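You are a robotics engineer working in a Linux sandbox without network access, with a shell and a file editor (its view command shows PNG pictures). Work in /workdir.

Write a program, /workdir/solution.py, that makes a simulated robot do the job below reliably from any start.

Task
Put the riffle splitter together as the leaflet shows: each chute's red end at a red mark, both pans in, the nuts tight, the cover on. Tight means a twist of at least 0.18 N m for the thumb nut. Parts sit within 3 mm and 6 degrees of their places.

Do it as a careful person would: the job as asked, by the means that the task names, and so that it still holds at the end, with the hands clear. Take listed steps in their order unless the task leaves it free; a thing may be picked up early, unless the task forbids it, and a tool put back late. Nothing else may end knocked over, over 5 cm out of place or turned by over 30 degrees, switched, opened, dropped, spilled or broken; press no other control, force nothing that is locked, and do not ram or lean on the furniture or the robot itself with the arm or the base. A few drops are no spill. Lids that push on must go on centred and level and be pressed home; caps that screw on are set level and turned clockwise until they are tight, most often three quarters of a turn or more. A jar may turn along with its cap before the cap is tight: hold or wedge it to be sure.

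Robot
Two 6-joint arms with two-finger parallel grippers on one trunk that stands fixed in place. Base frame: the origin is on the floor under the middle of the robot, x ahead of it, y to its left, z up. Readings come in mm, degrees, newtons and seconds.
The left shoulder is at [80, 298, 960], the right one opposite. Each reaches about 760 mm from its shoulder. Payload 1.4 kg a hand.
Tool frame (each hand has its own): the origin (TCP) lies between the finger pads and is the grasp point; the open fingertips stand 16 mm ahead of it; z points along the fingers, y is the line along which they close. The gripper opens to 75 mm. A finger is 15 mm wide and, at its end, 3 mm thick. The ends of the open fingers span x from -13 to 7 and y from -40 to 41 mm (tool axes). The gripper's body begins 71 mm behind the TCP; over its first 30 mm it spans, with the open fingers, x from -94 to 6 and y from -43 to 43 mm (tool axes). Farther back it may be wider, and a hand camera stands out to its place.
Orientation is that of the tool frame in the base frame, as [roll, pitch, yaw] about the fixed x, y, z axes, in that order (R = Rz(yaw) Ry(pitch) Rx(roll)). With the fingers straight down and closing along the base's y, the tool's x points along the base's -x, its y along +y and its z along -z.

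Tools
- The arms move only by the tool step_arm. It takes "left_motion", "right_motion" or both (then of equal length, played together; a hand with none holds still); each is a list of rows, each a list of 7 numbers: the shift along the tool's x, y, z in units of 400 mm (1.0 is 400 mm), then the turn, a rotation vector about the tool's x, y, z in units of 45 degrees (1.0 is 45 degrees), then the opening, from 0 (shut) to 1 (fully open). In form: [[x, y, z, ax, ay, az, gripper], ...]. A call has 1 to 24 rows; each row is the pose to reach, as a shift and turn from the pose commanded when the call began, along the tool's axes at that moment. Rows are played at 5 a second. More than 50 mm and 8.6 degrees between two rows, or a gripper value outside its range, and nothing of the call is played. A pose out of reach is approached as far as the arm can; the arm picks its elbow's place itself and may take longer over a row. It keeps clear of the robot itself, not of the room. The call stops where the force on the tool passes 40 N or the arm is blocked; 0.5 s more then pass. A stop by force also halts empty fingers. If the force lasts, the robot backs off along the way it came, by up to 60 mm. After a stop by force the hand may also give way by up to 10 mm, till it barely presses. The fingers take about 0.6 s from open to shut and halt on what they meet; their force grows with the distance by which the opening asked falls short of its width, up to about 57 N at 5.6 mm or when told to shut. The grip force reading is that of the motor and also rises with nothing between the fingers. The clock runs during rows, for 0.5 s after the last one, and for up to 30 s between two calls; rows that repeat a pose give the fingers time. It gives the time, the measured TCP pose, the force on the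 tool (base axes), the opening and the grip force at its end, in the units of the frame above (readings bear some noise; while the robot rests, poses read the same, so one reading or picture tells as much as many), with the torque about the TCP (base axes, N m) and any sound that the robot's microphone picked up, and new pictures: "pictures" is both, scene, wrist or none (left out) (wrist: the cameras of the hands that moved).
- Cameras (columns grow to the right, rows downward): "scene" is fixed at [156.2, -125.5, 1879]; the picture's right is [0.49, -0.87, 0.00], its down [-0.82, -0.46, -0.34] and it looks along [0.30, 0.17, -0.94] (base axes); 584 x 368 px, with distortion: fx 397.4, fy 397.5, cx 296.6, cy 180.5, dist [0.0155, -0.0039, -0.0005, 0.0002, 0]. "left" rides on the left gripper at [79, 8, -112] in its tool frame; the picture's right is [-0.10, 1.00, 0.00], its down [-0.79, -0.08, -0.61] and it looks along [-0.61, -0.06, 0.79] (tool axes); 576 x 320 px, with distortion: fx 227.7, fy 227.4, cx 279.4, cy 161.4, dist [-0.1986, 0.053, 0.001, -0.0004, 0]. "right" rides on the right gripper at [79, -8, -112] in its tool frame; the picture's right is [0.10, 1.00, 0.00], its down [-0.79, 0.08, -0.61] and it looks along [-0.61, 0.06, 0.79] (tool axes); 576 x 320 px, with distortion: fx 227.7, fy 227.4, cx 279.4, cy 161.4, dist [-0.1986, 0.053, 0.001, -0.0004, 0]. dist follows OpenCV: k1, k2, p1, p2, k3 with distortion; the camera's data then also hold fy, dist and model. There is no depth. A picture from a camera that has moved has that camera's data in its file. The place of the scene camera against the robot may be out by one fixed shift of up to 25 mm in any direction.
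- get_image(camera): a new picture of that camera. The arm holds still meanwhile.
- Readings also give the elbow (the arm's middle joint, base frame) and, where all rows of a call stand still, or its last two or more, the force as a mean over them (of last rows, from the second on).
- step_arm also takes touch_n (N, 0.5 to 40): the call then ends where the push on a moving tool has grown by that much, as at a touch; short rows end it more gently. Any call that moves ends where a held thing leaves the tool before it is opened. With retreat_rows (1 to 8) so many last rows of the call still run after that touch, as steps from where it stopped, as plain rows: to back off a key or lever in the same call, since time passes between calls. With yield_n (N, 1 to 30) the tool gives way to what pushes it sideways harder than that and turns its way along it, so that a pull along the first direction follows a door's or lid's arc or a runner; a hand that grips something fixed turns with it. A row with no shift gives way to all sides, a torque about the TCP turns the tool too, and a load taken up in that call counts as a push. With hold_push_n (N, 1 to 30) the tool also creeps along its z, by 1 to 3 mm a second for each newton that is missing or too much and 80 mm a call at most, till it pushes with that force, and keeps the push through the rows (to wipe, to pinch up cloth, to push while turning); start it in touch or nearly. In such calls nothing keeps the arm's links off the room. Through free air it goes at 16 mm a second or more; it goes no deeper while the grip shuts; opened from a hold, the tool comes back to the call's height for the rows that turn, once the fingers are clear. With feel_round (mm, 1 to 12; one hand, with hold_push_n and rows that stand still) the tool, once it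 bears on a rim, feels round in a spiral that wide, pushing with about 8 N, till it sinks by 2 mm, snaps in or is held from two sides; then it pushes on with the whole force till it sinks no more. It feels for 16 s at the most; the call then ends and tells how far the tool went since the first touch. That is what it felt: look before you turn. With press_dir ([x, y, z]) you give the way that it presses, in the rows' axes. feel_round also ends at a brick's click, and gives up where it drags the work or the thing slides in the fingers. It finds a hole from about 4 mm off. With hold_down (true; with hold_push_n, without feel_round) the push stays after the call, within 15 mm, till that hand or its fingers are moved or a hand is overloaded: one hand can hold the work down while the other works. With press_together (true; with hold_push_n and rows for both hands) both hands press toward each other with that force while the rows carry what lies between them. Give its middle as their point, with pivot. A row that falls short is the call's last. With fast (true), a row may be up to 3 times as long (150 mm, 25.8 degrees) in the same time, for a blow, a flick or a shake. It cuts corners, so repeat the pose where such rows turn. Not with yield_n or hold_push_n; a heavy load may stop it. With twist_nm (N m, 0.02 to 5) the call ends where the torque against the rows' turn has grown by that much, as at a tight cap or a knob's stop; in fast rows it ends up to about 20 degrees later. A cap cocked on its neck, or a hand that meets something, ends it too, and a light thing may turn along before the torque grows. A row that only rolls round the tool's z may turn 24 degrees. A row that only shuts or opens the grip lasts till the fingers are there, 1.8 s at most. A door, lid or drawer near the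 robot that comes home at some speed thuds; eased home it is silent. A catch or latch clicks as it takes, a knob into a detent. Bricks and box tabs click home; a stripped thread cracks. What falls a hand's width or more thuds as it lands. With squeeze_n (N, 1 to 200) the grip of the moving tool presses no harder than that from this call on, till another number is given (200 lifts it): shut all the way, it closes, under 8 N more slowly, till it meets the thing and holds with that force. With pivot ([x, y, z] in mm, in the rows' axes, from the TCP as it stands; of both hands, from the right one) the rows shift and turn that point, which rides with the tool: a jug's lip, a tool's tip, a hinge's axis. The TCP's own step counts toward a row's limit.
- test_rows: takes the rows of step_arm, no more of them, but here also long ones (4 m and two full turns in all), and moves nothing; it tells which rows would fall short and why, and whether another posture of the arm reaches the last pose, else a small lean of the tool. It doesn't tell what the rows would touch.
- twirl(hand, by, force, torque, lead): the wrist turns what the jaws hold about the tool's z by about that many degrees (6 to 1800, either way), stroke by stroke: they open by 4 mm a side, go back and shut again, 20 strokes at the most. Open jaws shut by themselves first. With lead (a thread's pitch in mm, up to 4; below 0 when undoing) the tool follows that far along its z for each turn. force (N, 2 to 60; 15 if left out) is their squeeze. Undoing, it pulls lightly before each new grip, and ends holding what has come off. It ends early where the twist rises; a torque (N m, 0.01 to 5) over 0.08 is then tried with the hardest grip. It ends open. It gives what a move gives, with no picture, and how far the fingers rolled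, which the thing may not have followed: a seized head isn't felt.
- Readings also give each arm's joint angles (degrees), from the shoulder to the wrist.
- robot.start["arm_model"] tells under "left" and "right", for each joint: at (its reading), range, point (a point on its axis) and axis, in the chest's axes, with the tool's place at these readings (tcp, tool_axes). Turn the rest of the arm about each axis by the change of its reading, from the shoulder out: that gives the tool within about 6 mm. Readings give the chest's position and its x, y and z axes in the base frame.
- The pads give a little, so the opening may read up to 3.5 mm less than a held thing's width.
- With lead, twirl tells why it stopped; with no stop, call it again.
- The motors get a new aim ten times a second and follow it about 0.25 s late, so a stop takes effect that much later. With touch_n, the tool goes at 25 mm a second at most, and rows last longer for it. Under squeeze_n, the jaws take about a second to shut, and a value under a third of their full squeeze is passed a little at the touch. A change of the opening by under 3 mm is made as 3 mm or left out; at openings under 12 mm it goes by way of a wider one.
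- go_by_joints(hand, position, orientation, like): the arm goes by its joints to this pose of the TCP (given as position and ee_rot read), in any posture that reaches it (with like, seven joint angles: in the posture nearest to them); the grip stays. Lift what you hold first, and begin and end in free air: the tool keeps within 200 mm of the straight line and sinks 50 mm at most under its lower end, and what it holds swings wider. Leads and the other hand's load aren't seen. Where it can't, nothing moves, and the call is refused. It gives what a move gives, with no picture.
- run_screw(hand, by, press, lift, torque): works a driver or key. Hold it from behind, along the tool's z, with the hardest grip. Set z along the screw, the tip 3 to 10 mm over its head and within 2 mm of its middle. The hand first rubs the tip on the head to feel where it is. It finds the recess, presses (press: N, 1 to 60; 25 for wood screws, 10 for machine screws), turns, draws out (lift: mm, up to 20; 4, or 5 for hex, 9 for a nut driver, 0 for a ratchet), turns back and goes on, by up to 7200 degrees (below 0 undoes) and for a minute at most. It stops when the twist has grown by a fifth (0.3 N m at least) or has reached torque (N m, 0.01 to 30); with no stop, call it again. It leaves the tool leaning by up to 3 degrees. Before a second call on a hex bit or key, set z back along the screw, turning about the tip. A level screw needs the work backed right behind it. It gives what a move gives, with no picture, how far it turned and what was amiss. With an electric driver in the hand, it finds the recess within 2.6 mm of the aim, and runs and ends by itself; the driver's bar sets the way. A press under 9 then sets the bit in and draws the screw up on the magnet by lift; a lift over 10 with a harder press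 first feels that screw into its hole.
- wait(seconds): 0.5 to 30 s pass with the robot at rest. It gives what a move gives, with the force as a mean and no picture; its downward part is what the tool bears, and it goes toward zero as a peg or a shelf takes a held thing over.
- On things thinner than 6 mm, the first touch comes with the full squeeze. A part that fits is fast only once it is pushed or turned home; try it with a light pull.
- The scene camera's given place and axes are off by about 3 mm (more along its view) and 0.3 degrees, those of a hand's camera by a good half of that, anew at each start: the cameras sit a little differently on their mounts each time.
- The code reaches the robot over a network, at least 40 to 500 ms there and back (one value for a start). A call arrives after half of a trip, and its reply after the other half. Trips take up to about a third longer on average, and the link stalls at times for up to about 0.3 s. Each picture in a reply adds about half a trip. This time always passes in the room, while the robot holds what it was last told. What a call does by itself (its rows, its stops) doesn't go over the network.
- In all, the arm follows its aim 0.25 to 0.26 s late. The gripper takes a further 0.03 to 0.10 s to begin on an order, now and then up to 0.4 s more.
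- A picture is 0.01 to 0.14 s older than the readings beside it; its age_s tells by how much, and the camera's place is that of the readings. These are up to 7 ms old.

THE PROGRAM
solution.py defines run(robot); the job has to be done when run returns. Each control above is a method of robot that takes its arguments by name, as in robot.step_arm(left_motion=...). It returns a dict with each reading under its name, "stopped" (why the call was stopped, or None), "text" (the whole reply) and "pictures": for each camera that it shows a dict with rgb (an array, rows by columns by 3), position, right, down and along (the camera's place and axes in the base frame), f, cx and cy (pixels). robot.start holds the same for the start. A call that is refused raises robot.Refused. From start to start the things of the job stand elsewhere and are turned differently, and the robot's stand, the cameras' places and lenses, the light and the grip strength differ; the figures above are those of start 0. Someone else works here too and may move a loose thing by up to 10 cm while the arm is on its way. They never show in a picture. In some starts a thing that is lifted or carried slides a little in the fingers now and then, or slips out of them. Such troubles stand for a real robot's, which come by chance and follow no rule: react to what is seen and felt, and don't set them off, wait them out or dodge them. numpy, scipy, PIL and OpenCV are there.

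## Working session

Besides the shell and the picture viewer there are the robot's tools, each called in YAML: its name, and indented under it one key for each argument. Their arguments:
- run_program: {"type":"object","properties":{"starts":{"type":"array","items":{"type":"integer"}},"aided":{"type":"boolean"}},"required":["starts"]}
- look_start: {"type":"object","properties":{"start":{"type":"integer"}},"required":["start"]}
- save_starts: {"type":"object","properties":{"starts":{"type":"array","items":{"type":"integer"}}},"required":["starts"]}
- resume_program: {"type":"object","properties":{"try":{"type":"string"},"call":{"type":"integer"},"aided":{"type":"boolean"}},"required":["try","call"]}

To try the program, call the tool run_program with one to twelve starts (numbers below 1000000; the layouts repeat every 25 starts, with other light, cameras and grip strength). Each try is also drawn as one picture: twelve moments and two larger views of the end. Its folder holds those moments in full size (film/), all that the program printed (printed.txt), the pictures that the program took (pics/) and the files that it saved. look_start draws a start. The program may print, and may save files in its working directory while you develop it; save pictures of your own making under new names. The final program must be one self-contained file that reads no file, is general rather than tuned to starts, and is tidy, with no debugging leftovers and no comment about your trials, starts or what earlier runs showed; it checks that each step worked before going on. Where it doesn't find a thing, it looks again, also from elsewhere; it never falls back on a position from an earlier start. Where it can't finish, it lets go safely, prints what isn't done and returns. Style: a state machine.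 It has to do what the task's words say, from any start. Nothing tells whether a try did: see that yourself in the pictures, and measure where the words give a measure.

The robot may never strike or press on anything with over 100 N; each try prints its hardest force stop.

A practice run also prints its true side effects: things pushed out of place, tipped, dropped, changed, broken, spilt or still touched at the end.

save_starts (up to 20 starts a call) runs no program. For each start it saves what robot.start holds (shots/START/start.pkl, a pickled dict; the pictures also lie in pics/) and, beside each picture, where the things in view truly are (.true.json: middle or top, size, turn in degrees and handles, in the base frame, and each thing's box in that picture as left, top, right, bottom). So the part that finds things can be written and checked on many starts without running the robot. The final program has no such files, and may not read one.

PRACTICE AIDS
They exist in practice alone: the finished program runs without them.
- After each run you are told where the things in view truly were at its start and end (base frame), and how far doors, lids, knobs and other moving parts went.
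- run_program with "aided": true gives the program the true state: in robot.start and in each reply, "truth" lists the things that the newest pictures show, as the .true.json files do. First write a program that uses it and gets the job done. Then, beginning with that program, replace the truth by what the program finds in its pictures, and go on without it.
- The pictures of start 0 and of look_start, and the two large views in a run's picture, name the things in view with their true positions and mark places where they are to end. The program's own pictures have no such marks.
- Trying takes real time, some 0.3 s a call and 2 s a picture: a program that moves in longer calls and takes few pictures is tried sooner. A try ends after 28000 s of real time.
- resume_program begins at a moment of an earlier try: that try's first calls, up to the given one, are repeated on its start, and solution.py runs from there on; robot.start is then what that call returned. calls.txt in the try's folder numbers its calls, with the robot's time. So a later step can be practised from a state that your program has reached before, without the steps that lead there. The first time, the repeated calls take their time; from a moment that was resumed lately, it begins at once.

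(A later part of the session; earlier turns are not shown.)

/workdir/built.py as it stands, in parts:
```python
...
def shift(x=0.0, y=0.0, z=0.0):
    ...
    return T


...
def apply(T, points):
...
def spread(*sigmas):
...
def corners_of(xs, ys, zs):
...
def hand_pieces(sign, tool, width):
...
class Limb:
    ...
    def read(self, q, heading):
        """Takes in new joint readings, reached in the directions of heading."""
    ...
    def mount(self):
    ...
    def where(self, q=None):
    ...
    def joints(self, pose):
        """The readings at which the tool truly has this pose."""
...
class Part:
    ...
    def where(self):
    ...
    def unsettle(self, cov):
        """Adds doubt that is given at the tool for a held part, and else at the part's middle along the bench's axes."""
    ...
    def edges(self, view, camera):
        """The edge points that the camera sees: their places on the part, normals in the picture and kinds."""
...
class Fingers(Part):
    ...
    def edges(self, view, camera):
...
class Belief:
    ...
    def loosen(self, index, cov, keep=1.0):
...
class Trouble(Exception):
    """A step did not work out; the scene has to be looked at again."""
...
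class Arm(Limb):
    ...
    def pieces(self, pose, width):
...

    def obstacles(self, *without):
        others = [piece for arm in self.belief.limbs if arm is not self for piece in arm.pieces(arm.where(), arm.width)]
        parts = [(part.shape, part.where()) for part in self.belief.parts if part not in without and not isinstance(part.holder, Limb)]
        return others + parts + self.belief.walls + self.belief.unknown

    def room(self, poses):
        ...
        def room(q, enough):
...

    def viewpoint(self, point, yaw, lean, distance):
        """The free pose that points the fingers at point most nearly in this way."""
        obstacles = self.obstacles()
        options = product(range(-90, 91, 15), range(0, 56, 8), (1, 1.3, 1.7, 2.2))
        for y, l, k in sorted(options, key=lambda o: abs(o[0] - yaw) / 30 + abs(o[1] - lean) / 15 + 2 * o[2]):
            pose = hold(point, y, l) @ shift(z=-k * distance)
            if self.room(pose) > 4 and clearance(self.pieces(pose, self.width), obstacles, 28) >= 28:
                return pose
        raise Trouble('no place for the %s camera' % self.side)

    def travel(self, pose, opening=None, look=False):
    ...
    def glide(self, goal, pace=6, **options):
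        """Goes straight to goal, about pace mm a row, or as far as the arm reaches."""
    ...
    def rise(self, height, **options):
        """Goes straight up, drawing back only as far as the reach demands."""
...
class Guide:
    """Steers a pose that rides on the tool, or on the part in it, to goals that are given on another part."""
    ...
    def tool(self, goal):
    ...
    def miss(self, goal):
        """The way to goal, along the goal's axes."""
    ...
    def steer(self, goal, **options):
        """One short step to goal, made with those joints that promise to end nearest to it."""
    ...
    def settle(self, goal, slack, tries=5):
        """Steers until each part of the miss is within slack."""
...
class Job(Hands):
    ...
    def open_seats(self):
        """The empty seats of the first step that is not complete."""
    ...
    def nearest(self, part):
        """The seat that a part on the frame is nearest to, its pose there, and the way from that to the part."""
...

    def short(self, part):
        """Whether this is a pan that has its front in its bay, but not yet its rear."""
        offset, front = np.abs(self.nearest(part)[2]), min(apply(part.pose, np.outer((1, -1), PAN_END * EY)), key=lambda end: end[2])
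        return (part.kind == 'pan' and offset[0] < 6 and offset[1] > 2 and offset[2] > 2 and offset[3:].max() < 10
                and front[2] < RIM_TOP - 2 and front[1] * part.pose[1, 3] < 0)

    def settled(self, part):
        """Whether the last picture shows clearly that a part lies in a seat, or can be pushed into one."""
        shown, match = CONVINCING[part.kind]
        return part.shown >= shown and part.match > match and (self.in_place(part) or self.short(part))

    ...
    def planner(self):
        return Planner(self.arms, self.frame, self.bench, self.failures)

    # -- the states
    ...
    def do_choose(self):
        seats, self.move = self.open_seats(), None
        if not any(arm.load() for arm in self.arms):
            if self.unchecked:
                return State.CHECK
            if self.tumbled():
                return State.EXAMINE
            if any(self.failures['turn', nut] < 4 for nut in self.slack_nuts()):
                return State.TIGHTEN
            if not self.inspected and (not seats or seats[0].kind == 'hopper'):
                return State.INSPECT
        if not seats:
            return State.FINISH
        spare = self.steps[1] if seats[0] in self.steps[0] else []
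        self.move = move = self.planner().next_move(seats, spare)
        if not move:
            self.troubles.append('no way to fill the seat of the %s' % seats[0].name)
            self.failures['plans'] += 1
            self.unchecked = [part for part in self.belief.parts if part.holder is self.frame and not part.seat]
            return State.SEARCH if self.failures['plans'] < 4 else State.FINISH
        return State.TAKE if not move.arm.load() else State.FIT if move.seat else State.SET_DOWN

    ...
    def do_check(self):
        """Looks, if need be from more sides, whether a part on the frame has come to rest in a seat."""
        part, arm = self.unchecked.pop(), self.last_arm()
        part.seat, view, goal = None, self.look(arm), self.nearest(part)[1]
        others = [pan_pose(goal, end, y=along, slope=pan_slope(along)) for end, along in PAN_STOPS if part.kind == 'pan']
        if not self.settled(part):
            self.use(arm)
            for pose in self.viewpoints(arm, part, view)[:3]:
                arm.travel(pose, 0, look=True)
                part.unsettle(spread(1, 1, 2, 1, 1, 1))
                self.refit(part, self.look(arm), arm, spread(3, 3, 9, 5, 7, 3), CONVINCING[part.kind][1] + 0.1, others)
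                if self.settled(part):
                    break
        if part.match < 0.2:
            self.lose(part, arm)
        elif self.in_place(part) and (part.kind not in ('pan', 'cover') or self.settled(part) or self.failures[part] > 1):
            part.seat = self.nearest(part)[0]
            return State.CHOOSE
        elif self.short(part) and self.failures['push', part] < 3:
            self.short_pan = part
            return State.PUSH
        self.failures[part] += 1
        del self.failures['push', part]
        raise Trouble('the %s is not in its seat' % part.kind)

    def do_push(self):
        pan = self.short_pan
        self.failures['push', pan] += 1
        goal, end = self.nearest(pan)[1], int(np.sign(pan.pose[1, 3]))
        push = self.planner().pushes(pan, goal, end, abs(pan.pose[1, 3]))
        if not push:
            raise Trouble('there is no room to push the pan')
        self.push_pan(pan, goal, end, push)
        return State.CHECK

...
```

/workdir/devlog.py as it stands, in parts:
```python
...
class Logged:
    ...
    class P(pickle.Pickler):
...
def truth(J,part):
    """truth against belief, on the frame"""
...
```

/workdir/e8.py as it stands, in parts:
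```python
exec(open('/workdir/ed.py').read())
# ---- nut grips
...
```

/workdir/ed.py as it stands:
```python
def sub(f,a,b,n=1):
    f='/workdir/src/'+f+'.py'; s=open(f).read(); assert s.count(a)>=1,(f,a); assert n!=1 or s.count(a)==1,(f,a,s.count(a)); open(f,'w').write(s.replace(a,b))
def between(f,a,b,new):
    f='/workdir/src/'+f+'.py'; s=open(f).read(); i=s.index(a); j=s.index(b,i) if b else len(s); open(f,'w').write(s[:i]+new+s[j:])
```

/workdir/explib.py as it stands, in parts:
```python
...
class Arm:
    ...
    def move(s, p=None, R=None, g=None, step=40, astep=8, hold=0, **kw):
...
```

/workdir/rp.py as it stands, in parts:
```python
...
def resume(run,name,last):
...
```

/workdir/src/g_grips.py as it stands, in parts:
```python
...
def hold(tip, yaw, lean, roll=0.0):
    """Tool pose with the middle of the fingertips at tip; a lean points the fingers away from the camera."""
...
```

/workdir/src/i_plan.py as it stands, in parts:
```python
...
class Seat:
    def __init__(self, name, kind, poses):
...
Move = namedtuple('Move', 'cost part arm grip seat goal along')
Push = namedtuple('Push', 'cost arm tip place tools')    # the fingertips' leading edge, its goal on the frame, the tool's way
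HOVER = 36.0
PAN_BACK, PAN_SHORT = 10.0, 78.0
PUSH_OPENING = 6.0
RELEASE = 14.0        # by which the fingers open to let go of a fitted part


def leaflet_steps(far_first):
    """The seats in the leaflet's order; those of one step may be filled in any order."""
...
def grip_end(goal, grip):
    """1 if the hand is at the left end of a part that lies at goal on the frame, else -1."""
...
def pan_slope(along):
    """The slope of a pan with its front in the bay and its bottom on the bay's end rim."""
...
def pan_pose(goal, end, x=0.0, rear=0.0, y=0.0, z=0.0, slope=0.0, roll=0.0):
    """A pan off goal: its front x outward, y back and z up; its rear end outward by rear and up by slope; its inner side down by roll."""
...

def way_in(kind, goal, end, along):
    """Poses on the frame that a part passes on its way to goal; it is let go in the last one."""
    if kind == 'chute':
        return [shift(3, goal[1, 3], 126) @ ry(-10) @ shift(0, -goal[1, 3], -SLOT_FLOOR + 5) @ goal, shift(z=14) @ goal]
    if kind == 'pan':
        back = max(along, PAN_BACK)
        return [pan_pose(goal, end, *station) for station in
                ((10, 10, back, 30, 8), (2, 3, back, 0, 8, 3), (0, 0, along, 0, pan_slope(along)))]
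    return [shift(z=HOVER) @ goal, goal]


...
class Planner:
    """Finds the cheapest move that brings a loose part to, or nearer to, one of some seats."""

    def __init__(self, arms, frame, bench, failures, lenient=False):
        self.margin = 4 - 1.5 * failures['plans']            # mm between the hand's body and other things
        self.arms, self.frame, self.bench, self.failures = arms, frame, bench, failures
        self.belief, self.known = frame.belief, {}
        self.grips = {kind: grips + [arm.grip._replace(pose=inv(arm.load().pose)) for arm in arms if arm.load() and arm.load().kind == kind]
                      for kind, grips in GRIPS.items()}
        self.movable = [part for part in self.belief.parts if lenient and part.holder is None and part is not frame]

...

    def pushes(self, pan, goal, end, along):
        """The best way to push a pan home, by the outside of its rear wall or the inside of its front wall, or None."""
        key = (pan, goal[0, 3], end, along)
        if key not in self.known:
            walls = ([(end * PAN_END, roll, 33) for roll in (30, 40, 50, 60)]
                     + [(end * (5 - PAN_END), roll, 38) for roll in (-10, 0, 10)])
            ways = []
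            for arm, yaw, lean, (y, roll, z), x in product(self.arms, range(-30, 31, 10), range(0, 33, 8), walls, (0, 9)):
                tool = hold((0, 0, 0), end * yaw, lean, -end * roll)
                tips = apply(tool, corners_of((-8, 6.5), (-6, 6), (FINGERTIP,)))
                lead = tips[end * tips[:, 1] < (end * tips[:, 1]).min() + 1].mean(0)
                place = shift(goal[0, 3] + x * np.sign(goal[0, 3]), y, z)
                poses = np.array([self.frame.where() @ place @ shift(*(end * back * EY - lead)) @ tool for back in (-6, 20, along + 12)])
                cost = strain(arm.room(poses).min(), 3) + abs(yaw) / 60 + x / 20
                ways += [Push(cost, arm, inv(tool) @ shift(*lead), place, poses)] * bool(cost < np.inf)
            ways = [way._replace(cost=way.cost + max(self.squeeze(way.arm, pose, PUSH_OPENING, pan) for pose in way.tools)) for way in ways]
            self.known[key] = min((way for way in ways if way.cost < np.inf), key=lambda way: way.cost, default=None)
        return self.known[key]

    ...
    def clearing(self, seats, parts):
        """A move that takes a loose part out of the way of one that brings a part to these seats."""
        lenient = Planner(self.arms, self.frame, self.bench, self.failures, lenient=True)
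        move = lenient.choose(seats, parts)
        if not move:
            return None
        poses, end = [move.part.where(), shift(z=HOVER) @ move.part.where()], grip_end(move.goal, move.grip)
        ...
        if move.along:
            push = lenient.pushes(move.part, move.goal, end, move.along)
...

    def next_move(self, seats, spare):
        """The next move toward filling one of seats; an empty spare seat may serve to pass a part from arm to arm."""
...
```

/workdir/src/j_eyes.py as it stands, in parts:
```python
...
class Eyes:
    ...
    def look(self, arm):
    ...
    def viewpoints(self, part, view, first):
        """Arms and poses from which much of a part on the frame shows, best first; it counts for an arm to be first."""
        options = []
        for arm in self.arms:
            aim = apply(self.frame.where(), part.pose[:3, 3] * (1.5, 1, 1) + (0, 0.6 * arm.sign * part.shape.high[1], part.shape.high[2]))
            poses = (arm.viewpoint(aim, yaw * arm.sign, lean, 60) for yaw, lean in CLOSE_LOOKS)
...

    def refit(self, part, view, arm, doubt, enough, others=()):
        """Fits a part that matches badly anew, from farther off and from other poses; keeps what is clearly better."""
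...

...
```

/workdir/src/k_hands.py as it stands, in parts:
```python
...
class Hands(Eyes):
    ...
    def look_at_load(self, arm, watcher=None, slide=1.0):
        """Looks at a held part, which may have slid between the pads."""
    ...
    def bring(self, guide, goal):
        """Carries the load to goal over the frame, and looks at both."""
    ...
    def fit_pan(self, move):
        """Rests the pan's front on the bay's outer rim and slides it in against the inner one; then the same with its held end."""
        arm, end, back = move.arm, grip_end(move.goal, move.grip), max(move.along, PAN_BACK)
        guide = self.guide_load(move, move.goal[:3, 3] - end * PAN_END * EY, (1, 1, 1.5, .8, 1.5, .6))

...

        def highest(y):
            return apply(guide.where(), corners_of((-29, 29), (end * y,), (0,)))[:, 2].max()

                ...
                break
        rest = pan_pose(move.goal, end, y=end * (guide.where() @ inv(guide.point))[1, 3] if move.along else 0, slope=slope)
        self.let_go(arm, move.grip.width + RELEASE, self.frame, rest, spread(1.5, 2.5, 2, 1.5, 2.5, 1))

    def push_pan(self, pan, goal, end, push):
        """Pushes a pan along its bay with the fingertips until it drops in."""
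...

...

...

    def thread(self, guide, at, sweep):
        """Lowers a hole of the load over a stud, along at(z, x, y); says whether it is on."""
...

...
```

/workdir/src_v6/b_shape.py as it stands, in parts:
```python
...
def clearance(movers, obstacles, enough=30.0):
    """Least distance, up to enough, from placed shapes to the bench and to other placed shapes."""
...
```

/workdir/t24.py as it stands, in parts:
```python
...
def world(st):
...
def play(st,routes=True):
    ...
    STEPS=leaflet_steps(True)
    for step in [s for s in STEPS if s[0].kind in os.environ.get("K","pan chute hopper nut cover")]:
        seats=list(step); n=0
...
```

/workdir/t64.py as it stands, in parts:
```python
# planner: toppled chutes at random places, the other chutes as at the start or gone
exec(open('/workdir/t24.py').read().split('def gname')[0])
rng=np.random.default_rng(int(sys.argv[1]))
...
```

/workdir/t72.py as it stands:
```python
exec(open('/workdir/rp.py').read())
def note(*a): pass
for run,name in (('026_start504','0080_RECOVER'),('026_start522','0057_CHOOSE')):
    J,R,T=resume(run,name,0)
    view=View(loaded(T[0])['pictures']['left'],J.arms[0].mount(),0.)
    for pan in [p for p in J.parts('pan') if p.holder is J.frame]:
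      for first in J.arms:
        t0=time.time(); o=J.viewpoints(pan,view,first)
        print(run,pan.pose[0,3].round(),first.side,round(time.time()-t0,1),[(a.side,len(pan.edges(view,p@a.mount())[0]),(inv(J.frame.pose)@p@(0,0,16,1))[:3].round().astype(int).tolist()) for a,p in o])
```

```bash
cd /workdir && cat > e9.py <<'EOF'
exec(open('/workdir/ed.py').read())
# viewpoints
sub('h_arm','''    def obstacles(self, *without):
        others = [piece for arm in self.belief.limbs if arm is not self for piece in arm.pieces(arm.where(), arm.width)]
        parts = [(part.shape, part.where()) for part in self.belief.parts if part not in without and not isinstance(part.holder, Limb)]
''','''    def obstacles(self, alone=False):
        others = [piece for arm in self.belief.limbs if arm is not self and not alone for piece in arm.pieces(arm.where(), arm.width)]
        parts = [(part.shape, part.where()) for part in self.belief.parts if not isinstance(part.holder, Limb)]
''')
sub('h_arm','''    def viewpoint(self, point, yaw, lean, distance):
        """The free pose that points the fingers at point most nearly in this way."""
        obstacles = self.obstacles()
''','''    def viewpoint(self, point, yaw, lean, distance, alone=False):
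        """The free pose that points the fingers at point most nearly in this way; alone, if the other arm will make room."""
        obstacles = self.obstacles(alone)
''')
between('j_eyes','''        options = []
        for arm in self.arms:
            aim = apply''','''    def refit''','''        options = {}
        for arm, (yaw, lean) in product(self.arms, CLOSE_LOOKS):
            aim = apply(self.frame.where(), part.pose[:3, 3] * (1.5, 1, 1) + (0, 0.6 * arm.sign * part.shape.high[1], part.shape.high[2]))
            with suppress(Trouble):
                pose = arm.viewpoint(aim, yaw * arm.sign, lean, 60, alone=True)
                options[pose.tobytes()] = (len(part.edges(view, pose @ arm.mount())[0]) * (1.5 if arm is first else 1), arm, pose)
        options = sorted(options.values(), key=lambda option: -option[0])
        return [(arm, pose) for count, arm, pose in options[:3] if count >= 0.4 * options[0][0]]

''')
# fit_pan
between('k_hands','''        def highest(y):''','''        rest = pan_pose(move.goal, end, y=end''','''        def down(y):
            """Whether the underside, this far from the front, is below the rims."""
            return apply(guide.where(), corners_of((-29, 29), (end * y,), (0,)))[:, 2].max() < RIM_TOP - 3

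        def slide(*stations):
            guide.slide([at(*station) for station in stations], look=True)
            self.look_at_load(arm, slide=0.3)
            note('  slid', guide.miss(at(0, 0, stations[-1][2], 0, stations[-1][4])).round(1), down(0), down(2 * PAN_END))  # DEV

        self.bring(guide, at(10, 10, back, 30, 8))
        for out, far in PAN_SWINGS:
            guide.steer(at(out, 4, back + out / 2, 16, 8, 3), look=True)
            self.look_at_load(arm, slide=0.3)
            guide.settle(at(out, 4, back + out / 2, 14, 8, 3), (3, 4, 4, 2.5, 3, 1.5), 2)
            slide((out, 4, back + out / 2, 0, 8, 3), (-far, 3, back, -1, 8, 3), (-far / 2, 2, back, -2, 8))
            if move.along and down(0):
                slide((-3, -4, back, -2, slope + 2), (-1.5, -2, back, -1, slope + 0.3))
            for wide, deep in PAN_SWINGS:
                if not move.along and down(0) and not down(2 * PAN_END):
                    slide((-1, wide / 2, -8, -1, 5), (-1, wide / 2, -8, -1, -0.5, 2), (-3, -deep, -8, -1, -0.7, 2), (-2, -3, -8, -2, -0.7),
                          (0, 0, 0, -1, 0))
            if down(0):
                break
        else:
            raise Trouble('the pan does not go into its bay')
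''')
sub('k_hands',"arm, end, back = move.arm, grip_end(move.goal, move.grip), max(move.along, PAN_BACK)\n","arm, end, back, slope = move.arm, grip_end(move.goal, move.grip), max(move.along, PAN_BACK), pan_slope(move.along)\n")
between('k_hands','''    def push_pan''','''    def thread''','''    def push_pan(self, pan, goal, push, deeper):
        """Pushes a pan along its bay with the fingertips, and drags that end into line, until it drops in."""
        arm, (end, start, aside) = push.arm, pan_tail(pan.pose, goal)
        guide = Guide(arm, arm, push.tip, self.frame, (.8, .8, 1.5, 3, 3, 3))

        def at(back, up=0, x=0):
            return push.place @ shift(x, end * back, up)

        def reached():
            return end * (guide.where()[1, 3] - push.place[1, 3])

        self.use(arm)
        arm.travel(guide.tool(at(start + 12, HOVER)), PUSH_OPENING, look=True)
        self.look(arm)
        guide.steer(at(start + 12, 15))
        guide.settle(at(start + 8), (2, 5, 3, 5, 5, 5), 3)
        self.unchecked.append(pan)
        for along in (40, 10, 0, -1.5, -3, -5):
            if reached() > max(along + 1.5, 0.5 - deeper):
                arm.glide(guide.tool(at(along - deeper, x=aside * (start > 20))), 3, free=False, look=True)
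                left = min(reached(), start)
                pose = pan_pose(goal, end, y=max(left, -2), slope=pan_slope(left))
                pan.put(self.frame, self.frame.where() @ pose, spread(2, 2.5, 1.5, 1, 1, 1.2))
                self.look(arm)
                note('  pushed', along, round(left, 1), gap(goal, pan.pose).round(1), pan.shown, pan.match)  # DEV
                truth(self, pan)  # DEV
        if start <= 20 and abs(aside) > 3:
            arm.glide(guide.tool(at(-4 - deeper, x=PAN_DRAG * aside)), 2, free=False)
        self.belief.loosen(self.frame.index, spread(1, 1.5, 0, 0, 0, 0.7))
        arm.glide(guide.tool(at(14, 4)))
        arm.rise(HOVER, look=True)

''')
sub('i_plan','''def way_in(''','''def pan_tail(pose, goal):
    """The end (1 or -1 in y) of a pan that is farthest out of its bay, how far it stands back, and its way in x to the bay's inner side."""
    x, y, _ = max(apply(pose, np.outer((1, -1), PAN_END * EY)), key=lambda end: abs(end[1]) + abs(end[0] - goal[0, 3]) / 2)
    return int(np.sign(y)), abs(y) - PAN_END, 0.98 * goal[0, 3] - x


def way_in(''')
sub('i_plan','PUSH_OPENING = 6.0\n','PUSH_OPENING = 6.0\nPAN_DRAG = 1.4        # the fingertips slip a little when they drag a pan sideways\n')
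sub('i_plan','def pushes(self, pan, goal, end, along):','def pushes(self, pan, goal, end, along, aside=0.0):')
sub('i_plan','key = (pan, goal[0, 3], end, along)','key = (pan, goal[0, 3], end, along, aside)')
sub('i_plan','''            ways = []
            for arm, yaw, lean, (y, roll, z), x in product(self.arms, range(-30, 31, 10), range(0, 33, 8), walls, (0, 9)):
''','''            ways, steps = [], np.array([(PAN_DRAG * aside, -6 * end, 0), (0, 20 * end, 0), (0, (along + 12) * end, 0)])
            for arm, yaw, lean, (y, roll, z), x in product(self.arms, range(-30, 31, 10), range(0, 33, 8), walls, (0, 9, 18)):
''')
sub('i_plan','''place @ shift(*(end * back * EY - lead)) @ tool for back in (-6, 20, along + 12)])''','''place @ shift(*(step - lead)) @ tool for step in steps])''')
# job
between('m_job','''    def short(self''','''    def settled''','''    def pushable(self, part):
        """Whether this is a pan on the rims of its bay that is nearly home, or else has its front in the bay."""
        offset, front = np.abs(self.nearest(part)[2]), min(apply(part.pose, np.outer((1, -1), PAN_END * EY)), key=lambda end: end[2])
        return (part.kind == 'pan' and offset[0] < 10 and 2 < offset[2] < 14 and offset[3:].max() < 11
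                and (offset[1] < 20 or front[2] < RIM_TOP - 2 and front[1] * part.pose[1, 3] < 0))

''')
sub('m_job','self.short(part)','self.pushable(part)',2)
sub('m_job','''        if not self.settled(part):
            self.use(arm)
            for pose in self.viewpoints(arm, part, view)[:3]:
                arm.travel(pose, 0, look=True)
                part.unsettle(spread(1, 1, 2, 1, 1, 1))
                self.refit(part, self.look(arm), arm, spread(3, 3, 9, 5, 7, 3), CONVINCING[part.kind][1] + 0.1, others)
                if self.settled(part):
                    break
        if part.match < 0.2:
''','''        for arm, pose in [] if self.settled(part) else self.viewpoints(part, view, arm):
            self.use(arm)
            arm.travel(pose, 0, look=True)
            part.unsettle(spread(1, 1, 2, 1, 1, 1))
            self.refit(part, self.look(arm), arm, spread(3, 3, 9, 5, 7, 3), CONVINCING[part.kind][1] + 0.1, others)
            if self.settled(part):
                break
        if part.match < 0.2 and (part.shown >= 8 or self.failures[part]):
''')
sub('m_job','''            part.seat = self.nearest(part)[0]
            return State.CHOOSE
''','''            part.seat = self.nearest(part)[0]
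            self.failures['plans'] *= part.kind != next((seat.kind for seat in self.open_seats()), None) and 0
            return State.CHOOSE
''')
sub('m_job',"            self.failures['plans'] *= part.kind != next((seat.kind for seat in self.open_seats()), None) and 0\n","")
between('m_job','''        pan = self.short_pan
''','''        return State.CHECK

    def do_tighten''','''        pan, goal = self.short_pan, self.nearest(self.short_pan)[1]
        push = self.planner().pushes(pan, goal, *pan_tail(pan.pose, goal))
        self.failures['push', pan] += 1
        if not push:
            raise Trouble('there is no room to push the pan')
        note('push', push.arm.side, push.cost, push.place[:3, 3], pan_tail(pan.pose, goal))  # DEV
        self.push_pan(pan, goal, push, 1.5 * (self.failures['push', pan] - 1))
''')
# plans per seat
sub('m_job','''            self.failures['plans'] += 1
''','''            self.failures['plan', seats[0]] += 1
''')
sub('m_job',"self.failures['plans'] < 4","self.failures['plan', seats[0]] < 4")
sub('m_job','''        return Planner(self.arms, self.frame, self.bench, self.failures)
''','''        """A planner that lets the hands come the nearer to things, the more often it has found no way."""
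        misses = sum(self.failures['plan', seat] for seat in self.open_seats())
        return Planner(self.arms, self.frame, self.bench, self.failures, max(4 - 1.5 * misses, 0))
''')
sub('i_plan','''    def __init__(self, arms, frame, bench, failures, lenient=False):
        self.margin = 4 - 1.5 * failures['plans']            # mm between the hand's body and other things
''','''    def __init__(self, arms, frame, bench, failures, margin=4.0, lenient=False):
        self.margin = margin                                 # mm between the hand's body and other things
''')
sub('i_plan','self.failures, lenient=True)','self.failures, self.margin, lenient=True)')
EOF
python e9.py && grep -n "plans" src/*.py; python t72.py; python t69.py 2>&1 | head -22
```

```text
026_start504 60.0 left 1.5 [('right', 39, [53, -127, 150]), ('right', 37, [44, -103, 161]), ('right', 32, [36, -54, 135])]
026_start504 60.0 right 1.2 [('right', 39, [53, -127, 150]), ('right', 37, [44, -103, 161]), ('right', 32, [36, -54, 135])]
026_start522 67.0 left 0.8 [('left', 78, [81, 125, 124]), ('right', 80, [82, -126, 124]), ('left', 41, [51, 101, 167])]
026_start522 67.0 right 1.1 [('right', 80, [82, -126, 124]), ('left', 78, [81, 125, 124]), ('right', 48, [47, -53, 142])]
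026_start522 -60.0 left 0.1 [('left', 81, [-122, 85, 90]), ('left', 78, [-102, 96, 90]), ('left', 77, [-99, 53, 110])]
026_start522 -60.0 right 0.1 [('right', 78, [-102, -40, 108]), ('right', 77, [-99, -51, 110]), ('right', 76, [-122, -83, 90])]
frame [491. -72.   0.] 6
cover [ 550. -400.   -0.] -5
nut [ 728. -317.   -0.] 0
[array([-0.3,  0.4, -0.1,  1.2,  2.1,  1.1]), array([ 0.5,  0.1,  0. , -0.7, -0.1,  2.3])] 738.3491997042889
433
1.0 right 168 8.8 inf [np.float64(-10.3), np.float64(5.3), np.float64(-13.3), np.float64(5.6)] [np.float64(5.3), np.float64(5.3), 30, np.float64(-3.2)]
1.1 right 191 7.8 inf [np.float64(-19.2), np.float64(5.3), np.float64(-21.6), np.float64(5.6)] [np.float64(5.3), np.float64(5.3), 30, np.float64(2.2)]
1.2 right 169 7.3 inf [np.float64(-11.0), np.float64(5.3), np.float64(-15.3), np.float64(5.6)] [np.float64(5.3), np.float64(5.3), 30, np.float64(-3.2)]
1.5 right 1095 9.3 inf [np.float64(-11.3), np.float64(5.3), np.float64(-18.2), np.float64(3.0)] [np.float64(5.3), np.float64(5.3), 30, np.float64(-3.9)]
1.5 right 1108 9.5 inf [np.float64(-8.5), np.float64(5.3), np.float64(-15.7), np.float64(3.0)] [np.float64(5.3), np.float64(5.3), 30, np.float64(-3.4)]
1.5 right 1121 9.5 inf [np.float64(-5.8), np.float64(5.3), np.float64(-13.3), np.float64(3.0)] [np.float64(5.3), np.float64(5.3), 30, np.float64(-3.3)]
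1.5 right 1134 9.4 inf [np.float64(-5.6), np.float64(5.3), np.float64(-13.5), np.float64(3.0)] [np.float64(5.3), np.float64(5.3), 30, np.float64(-4.4)]
1.5 right 1147 9.0 inf [np.float64(-5.5), np.float64(5.3), np.float64(-13.7), np.float64(3.0)] [np.float64(5.3), np.float64(5.3), 30, np.float64(-4.1)]
1.5 right 1082 8.9 inf [np.float64(-14.3), np.float64(5.3), np.float64(-20.8), np.float64(3.0)] [np.float64(5.3), np.float64(5.3), 30, np.float64(-2.4)]
1.5 right 1160 8.5 inf [np.float64(-5.1), np.float64(5.3), np.float64(-13.7), np.float64(3.0)] [np.float64(5.3), np.float64(5.3), 30, np.float64(-4.2)]
1.5 right 1069 8.4 inf [np.float64(-17.1), np.float64(5.3), np.float64(-23.6), np.float64(3.0)] [np.float64(5.3), np.float64(5.3), 30, np.float64(3.0)]
1.6 right 1173 7.8 inf [np.float64(-4.6), np.float64(5.3), np.float64(-13.4), np.float64(3.0)] [np.float64(5.3), np.float64(5.3), 30, np.float64(-4.2)]
1167 11.0 11.0 [ -2.  70.  60.  -1.  85. -24.] [-0.75 -0.24 -0.61]
1062 11.0 11.0 [-2. 70. 60. -1. 96. 20.] [-0.75  0.24 -0.61]
1075 10.9 10.9 [-3. 70. 60. -1. 92. 17.] [-0.75  0.24 -0.61]
1180 10.9 10.9 [ -3.  70.  60.  -1.  81. -27.] [-0.75 -0.24 -0.61]
1154 10.9 10.9 [ -1.  70.  60.  -1.  89. -21.] [-0.75 -0.24 -0.61]
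```

```bash
cd /workdir && cat > e10.py <<'EOF'
exec(open('/workdir/ed.py').read())
sub('i_plan',"Push = namedtuple('Push', 'cost arm tip place tools')    # the fingertips' leading edge, its goal on the frame, the tool's way",
"Push = namedtuple('Push', 'cost arm tip place drag tools')   # the fingertips' leading edge, its goal, its way sideways; the tool's way")
sub('i_plan','PAN_DRAG = 1.4        # the fingertips slip a little when they drag a pan sideways\n','')
sub('i_plan','PAN_BACK, PAN_SHORT = 10.0, 78.0','PAN_BACK, PAN_NEAR, PAN_SHORT = 10.0, 20.0, 78.0')
sub('i_plan','''        key = (pan, goal[0, 3], end, along, aside)
''','''        drag = 1.4 * aside if along < PAN_NEAR and abs(aside) > 3 else 0.0
        key = (pan, goal[0, 3], end, along, drag)
''')
sub('i_plan','(PAN_DRAG * aside, -6 * end, 0)','(drag, -6 * end, 0)')
sub('i_plan','place, poses)]','place, drag, poses)]')
sub('k_hands','x=aside * (start > 20)','x=np.clip(aside, -3, 3) * (start > PAN_NEAR)')
sub('k_hands','''        if start <= 20 and abs(aside) > 3:
            arm.glide(guide.tool(at(-4 - deeper, x=PAN_DRAG * aside)), 2, free=False)''','''        if push.drag:
            arm.glide(guide.tool(at(-4 - deeper, x=push.drag)), 2, free=False)''')
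sub('m_job','offset[1] < 20 or','offset[1] < PAN_NEAR or')
EOF
python e10.py && cat > t73.py <<'EOF'
exec(open('/workdir/rp.py').read())
def note(*a): pass
J,R,T=resume('026_start510','0441_CHOOSE',0)
seats=J.open_seats(); print([s.name for s in seats])
for k in range(4):
    J.failures['plan',seats[0]]=k; t0=time.time(); P=J.planner(); m=P.next_move(seats,[])
    if m:
        t=m.part.where()@m.grip.pose; pcs=hand_pieces(m.arm.sign,t,m.grip.opening)
        print(k,P.margin,round(time.time()-t0,1),m.part.kind,m.arm.side,m.seat and m.seat.name,m.goal[:3,3].round(),round(m.cost,1),m.grip.aside,m.grip.opening,t[2,:3].round(2),[round(clearance([pc],J.belief.walls,30),1) for pc in pcs])
    else: print(k,None,round(time.time()-t0,1))
low=[min(apply(T,FINGERS[s].points)[:,2].min() if hasattr(FINGERS[s],'points') else 0 for s,T in zip((1,-1),[p[1] for p in hand_pieces(1,g.pose,w)[:2]])) for g in GRIPS['nut'] for w in (g.opening,26)]
print(len(GRIPS['nut']),min(low),np.percentile(low,[1,10,50]))
EOF
python t73.py; sed -n 1,75p src/b_shape.py
```

```text
['right nut']
0 4.0 6.3 cover right None [ 521. -456.    0.] 1.1 0.0 43 [-0.17 -0.   -0.99] [np.float64(18.0), np.float64(18.1), 30, 30]
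1 2.5 3.7 nut right None [ 464. -281.    0.] 17.4 -7 49 [-0.7   0.12 -0.7 ] [np.float64(3.1), np.float64(2.1), np.float64(3.5), np.float64(15.8)]
2 1.0 3.2 nut right None [ 464. -281.    0.] 17.4 -7 49 [-0.7   0.12 -0.7 ] [np.float64(3.1), np.float64(2.1), np.float64(3.5), np.float64(15.8)]
3 0 4.1 nut right None [ 464. -281.    0.] 17.4 -7 49 [-0.7   0.12 -0.7 ] [np.float64(3.1), np.float64(2.1), np.float64(3.5), np.float64(15.8)]
1206 0 [0. 0. 0.]

# ---------------------------------------------------------------- shapes

NOTHING, BLUE, STEEL, BLACK, BENCH, RED = range(6)      # materials
HUE, REDNESS, DARK, RIDGE, RIM, BRIGHT = range(6)       # what marks an edge in a picture
FACES = ((0, 3, 2, 1), (4, 5, 6, 7), (0, 1, 5, 4), (1, 2, 6, 5), (2, 3, 7, 6), (3, 0, 4, 7))
PLANES = 10
LOWER = 'lower'                                         # an outline without the top edges


class Shape:
    """Convex solids, and the edges and bright rims on them that a camera can follow."""

    def __init__(self, grain=9, border=HUE, foot=-np.inf):
        """The outline is an edge of the kind border, but below the height foot it is lost in the part's own shadow."""
        self.grain, self.border, self.foot = grain, border, foot
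        self.planes = np.zeros((0, PLANES, 4))
        self.materials = np.zeros(0, int)
        self.edges, self.rims, self.rods = [], [], []
        self.skin = np.zeros((0, 3))

    def _solid(self, planes, material, skin):
        planes = planes + planes[:1] * (PLANES - len(planes))
        self.planes = np.concatenate([self.planes, [planes]])
        self.materials = np.append(self.materials, material)
        self.skin = np.vstack([self.skin, skin])
        self.low, self.high = self.skin.min(0), self.skin.max(0)
        self.middle = (self.low + self.high) / 2
        self.radius = np.linalg.norm(self.skin - self.middle, axis=1).max() + 1

    def block(self, corners, material, outline=True):
        """A solid with two four-cornered ends."""
        c = np.array(corners, float)
        planes, skin, sides = [], [], {}
        for face in FACES:
            p = c[list(face)]
            n = unit(np.cross(p[2] - p[0], p[3] - p[1]))
            n = n * np.sign(n @ (p.mean(0) - c.mean(0)))
            planes.append([*n, (p @ n).max()])
            u, v = np.meshgrid(*[np.linspace(0, 1, int(np.linalg.norm(p[k] - p[0]) / self.grain) + 2) for k in (1, 3)])
            u, v = u.reshape(-1, 1), v.reshape(-1, 1)
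            skin.append((1 - v) * ((1 - u) * p[0] + u * p[1]) + v * ((1 - u) * p[3] + u * p[2]))
            for i, j in zip(face, face[1:] + face[:1]):
                sides.setdefault((min(i, j), max(i, j)), []).append(n)
        self._solid(planes, material, np.unique(np.vstack(skin).round(1), axis=0))
        if outline:
            self.edges += [(c[i], c[j], n[0], n[1], material) for (i, j), n in sides.items()
                           if outline != LOWER or i < 4]

    def box(self, xs, ys, zs, material, outline=True):
        ring = ((0, 0), (1, 0), (1, 1), (0, 1))
        self.block([(xs[i], ys[j], z) for z in zs for i, j in ring], material, outline)

    def rod(self, a, b, radius, material, outline=True):
        a, b = np.array(a, float), np.array(b, float)
        w = unit(b - a)
        u = unit(np.cross(w, EX if abs(w[0]) < 0.9 else EY))
        ring = [np.cos(t) * u + np.sin(t) * np.cross(w, u) for t in np.arange(8) * np.pi / 4]
        planes = [[*n, n @ a + radius * 0.97] for n in ring] + [[*w, w @ b], [*-w, -w @ a]]
        stops = np.linspace(a, b, int(np.linalg.norm(b - a) / self.grain) + 2)
        self._solid(planes, material, np.vstack([stops + radius * n for n in ring]))
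        if outline:
            self.rods.append((a, b, radius, material))

    def tub(self, bottom, top, zs, wall, outline):
        """Four walls that lean outward; bottom and top are the outer half sizes."""
        ring = ((-1, -1), (1, -1), (1, 1), (-1, 1))
        for s, t in zip(ring, ring[1:] + ring[:1]):
            self.block([(k[0] * (size[0] - inset), k[1] * (size[1] - inset), z)
                        for size, z in zip((bottom, top), zs)
                        for k, inset in ((s, 0), (t, 0), (t, wall), (s, wall))], STEEL, outline)

    def rim(self, a, b, kind=RIDGE):
        """The top of a thin wall: a RIDGE shows as a bright line, a RIM also as any step in brightness."""
        self.rims.append((np.array(a, float), np.array(b, float), np.cross(np.subtract(b, a), EZ), EZ, kind))
```

```bash
cd /workdir && cat > t74.py <<'EOF'
__name__='x'
exec(open('/workdir/t24.py').read())
def note(*a): pass
if len(sys.argv)==1:
    low=[min(apply(T,s.skin)[:,2].min() for s,T in hand_pieces(1,g.pose,w)[:2]) for g in GRIPS['nut'] for w in (g.opening,26)]
    print(min(low),np.percentile(low,[1,10,50]))
def mc(st,seed):
    rng=np.random.default_rng(seed*100+st); E=world(st); out=[]; t0=time.time()
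    for a in E.arms:
        a.errors[:6]=rng.normal([-.2,.4,-.4,.2,0,0],[1.24,.3,.51,2.09,1.49,2.11]); a.q=a.joints(hold((250,420*a.sign,250),0,0))
    E.belief.height=738.5+rng.normal(0,1.5)
    STEPS=leaflet_steps(True)
    for step in [s for s in STEPS if s[0].kind in os.environ.get("K","pan chute hopper nut cover")]:
        seats=list(step); n=0; miss=0
        if step[0].kind=='hopper':
            for c in E.parts('chute'):
                if not c.seat: E.belief.parts.remove(c)
        while seats and any(p.seat is None for p in E.parts(seats[0].kind)):
            n+=1; P=Planner(E.arms,E.frame,E.bench,Counter(),max(4-1.5*miss,0)); m=P.next_move(seats,STEPS[1] if step is STEPS[0] else [])
            if m is None and miss<3: miss+=1; out.append('miss-'+seats[0].kind); continue
            if m is None or n>2*len(step)+7: out.append('FAIL-'+seats[0].name.replace(' ','')); [setattr(p,'seat',1) for p in [q for q in E.parts(seats[0].kind) if q.seat is None][:len(seats)]]; break
            if m.cost>9 or not m.seat: out.append('%s%s%s:%.0f'%(m.part.kind[0] if m.part.kind!='cover' else 'k',m.arm.side[0].upper(),'' if m.seat else '>',m.cost))
            m.part.seat=None
            if m.seat:
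                m.part.put(E.frame,E.frame.where()@m.goal,RESTING); m.part.seat=m.seat; seats=[s for s in seats if s is not m.seat]
            else: m.part.put(None,m.goal,RESTING)
    print(st,seed,'%.0fs'%(time.time()-t0),' '.join(out),flush=True)
for seed in sys.argv[1:]:
    for st in range(25): mc(st,int(seed))
EOF
python t74.py; export OMP_NUM_THREADS=1 OPENBLAS_NUM_THREADS=1; (timeout 560 python t74.py 1 3 5 > tmp/mc1.txt 2>&1 &  timeout 560 python t74.py 2 4 6 > tmp/mc2.txt 2>&1; wait); wc -l tmp/mc?.txt; grep -hE "miss|FAIL|Error" tmp/mc?.txt
```

```text
0.5609282974312819 [0.56 1.42 3.54]
  52 tmp/mc1.txt
  53 tmp/mc2.txt
 105 total
15 1 14s cL>:3 miss-nut nR>:16
15 3 11s cL>:3 miss-nut nR>:16
15 2 14s cL>:3 miss-nut nR>:16
15 4 11s cL>:3 miss-nut nR>:16
```

```bash
cd /workdir && cat tmp/mc?.txt | sort -n | awk '{k=$1; $1="";$2="";$3=""; a[k]=a[k]" |"$0} END{for(i=0;i<25;i++) print i, substr(a[i],1,150)}'; python mock.py 5 2>&1 | tail -3; python build.py | tail -5; cat sol_dev.py; cmp sol_dev.py solution.py
```

```text
0  |   nR>:4 |   nR>:4 |   nR>:4 |   nR>:4 |   nR>:4 |   nR>:4
1  |   cL>:2 cL>:1 |   cL>:2 cL>:1 |   cL>:1 cL>:1 |   cL>:2 cL>:1 |   cL>:2 cL>:1 |   cL>:2 cL>:1
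2  |   cL>:2 |   cL>:2 |   cL>:2 |   cL>:2 |   cL>:2
3  |   cL>:1 |   cL>:1 |   cL>:1 |   cL>:1
4  |   pR:9 cL>:2 cL>:3 nR>:4 |   pR:9 cL>:2 cL>:3 nR>:4 |   pR:10 cL>:2 cL>:3 nR>:4 |   pR:9 cL>:2 cL>:3 nR>:4
5  |   cL>:3 nR>:4 |   nR>:4 |   nR>:4 |   nR>:4
6  |   cL>:4 |   cL>:3 |   cL>:4 |   cL>:3
7  |   cL>:2 nR>:8 |   cL>:2 nR>:8 |   cL>:2 nR>:8 |   cL>:2 nR>:8
8  |   cL>:2 cL>:2 nR>:4 |   cL>:2 cL>:2 nR>:4 |   cL>:2 cL>:2 nR>:4 |   cL>:2 cL>:2 nR>:4
9  |   cL>:1 cL>:1 cL>:1 nR>:18 |   cL>:1 cL>:1 cL>:1 nR>:18 |   cL>:1 cL>:1 cL>:1 nR>:18 |   cL>:1 cL>:1 cL>:1 nR>:16
10  |   cL>:2 cL>:2 cL>:1 cL>:5 kR>:1 nR>:16 |   cL>:2 cL>:2 cL>:1 cL>:5 kR>:1 nR>:15 |   cL>:2 cL>:2 cL>:1 cL>:5 kR>:1 nR>:16 |   cL>:2 cL>:2 cL>:1 cL>:
11  |   cL>:2 cL>:2 |   cL>:2 cL>:2 |   cL>:2 cL>:2 |   cL>:2 cL>:2
12  |   cL>:4 cL>:2 |   cL>:2 cL>:2 |   cL>:4 cL>:2 |   cL>:4 cL>:2
13  |   nR>:4 |   nR>:4 |   nR>:4 |   nR>:4
14  |   cL>:2 cL>:2 nR>:8 |   cL>:3 cL>:2 nR>:8 |   cL>:2 cL>:2 nR>:8 |   cL>:2 cL>:2 nR>:8
15  |   cL>:3 miss-nut nR>:16 |   cL>:3 miss-nut nR>:16 |   cL>:3 miss-nut nR>:16 |   cL>:3 miss-nut nR>:16
16  |   cL>:2 cL>:2 cL>:3 nR>:3 |   cL>:2 cL>:2 cL>:3 nR>:3 |   cL>:2 cL>:2 cL>:3 nR>:3 |   cL>:2 cL>:2 cL>:3 nR>:3
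17  |   nR>:9 |   nR>:9 |   nR>:9 |   nR>:9
18  |   cL>:1 |   cL>:1 |   cL>:1 |   cL>:1
19  |   cL>:1 cL>:6 nR>:4 |   cL>:1 cL>:6 nR>:4 |   cL>:1 cL>:6 nR>:4 |   cL>:1 cL>:6 nR>:4
20  |   cL>:2 |   cL>:2 |   cL>:2 |   cL>:2
21  |   cL>:2 nR>:4 |   cL>:2 nR>:4 |   cL>:2 nR>:4 |   cL>:2 nR>:4
22  |   nR>:5 kR>:2 |   nR>:5 kR>:2 |   nR>:5 kR>:2 |   nR>:5 kR>:2
23  |   cL>:5 |   cL>:5 |   cL>:5 |   cL>:5
24  |   cL>:2 cL>:1 cL>:5 nR>:5 |   cL>:2 cL>:1 cL>:5 nR>:5 |   cL>:2 cL>:1 cL>:4 nR>:5 |   cL>:2 cL>:1 cL>:5 nR>:5
The splitter is assembled.
5 299 calls 856 s 28 []
undefined []
unused []
unused attrs set()
2611 lines; longest 145
exec(open('/workdir/dev.py').read()); exec(open('/workdir/devlog.py').read())
def run(robot):
    robot=ROB[0]=Logged(robot); J=Job(robot)
    try: J.run()
    except Capped: note('CAPPED'); print('capped at',robot.n)
    except Exception:
        import traceback; note('CRASH',traceback.format_exc()); print('CRASH')
    dump_state(J)
```

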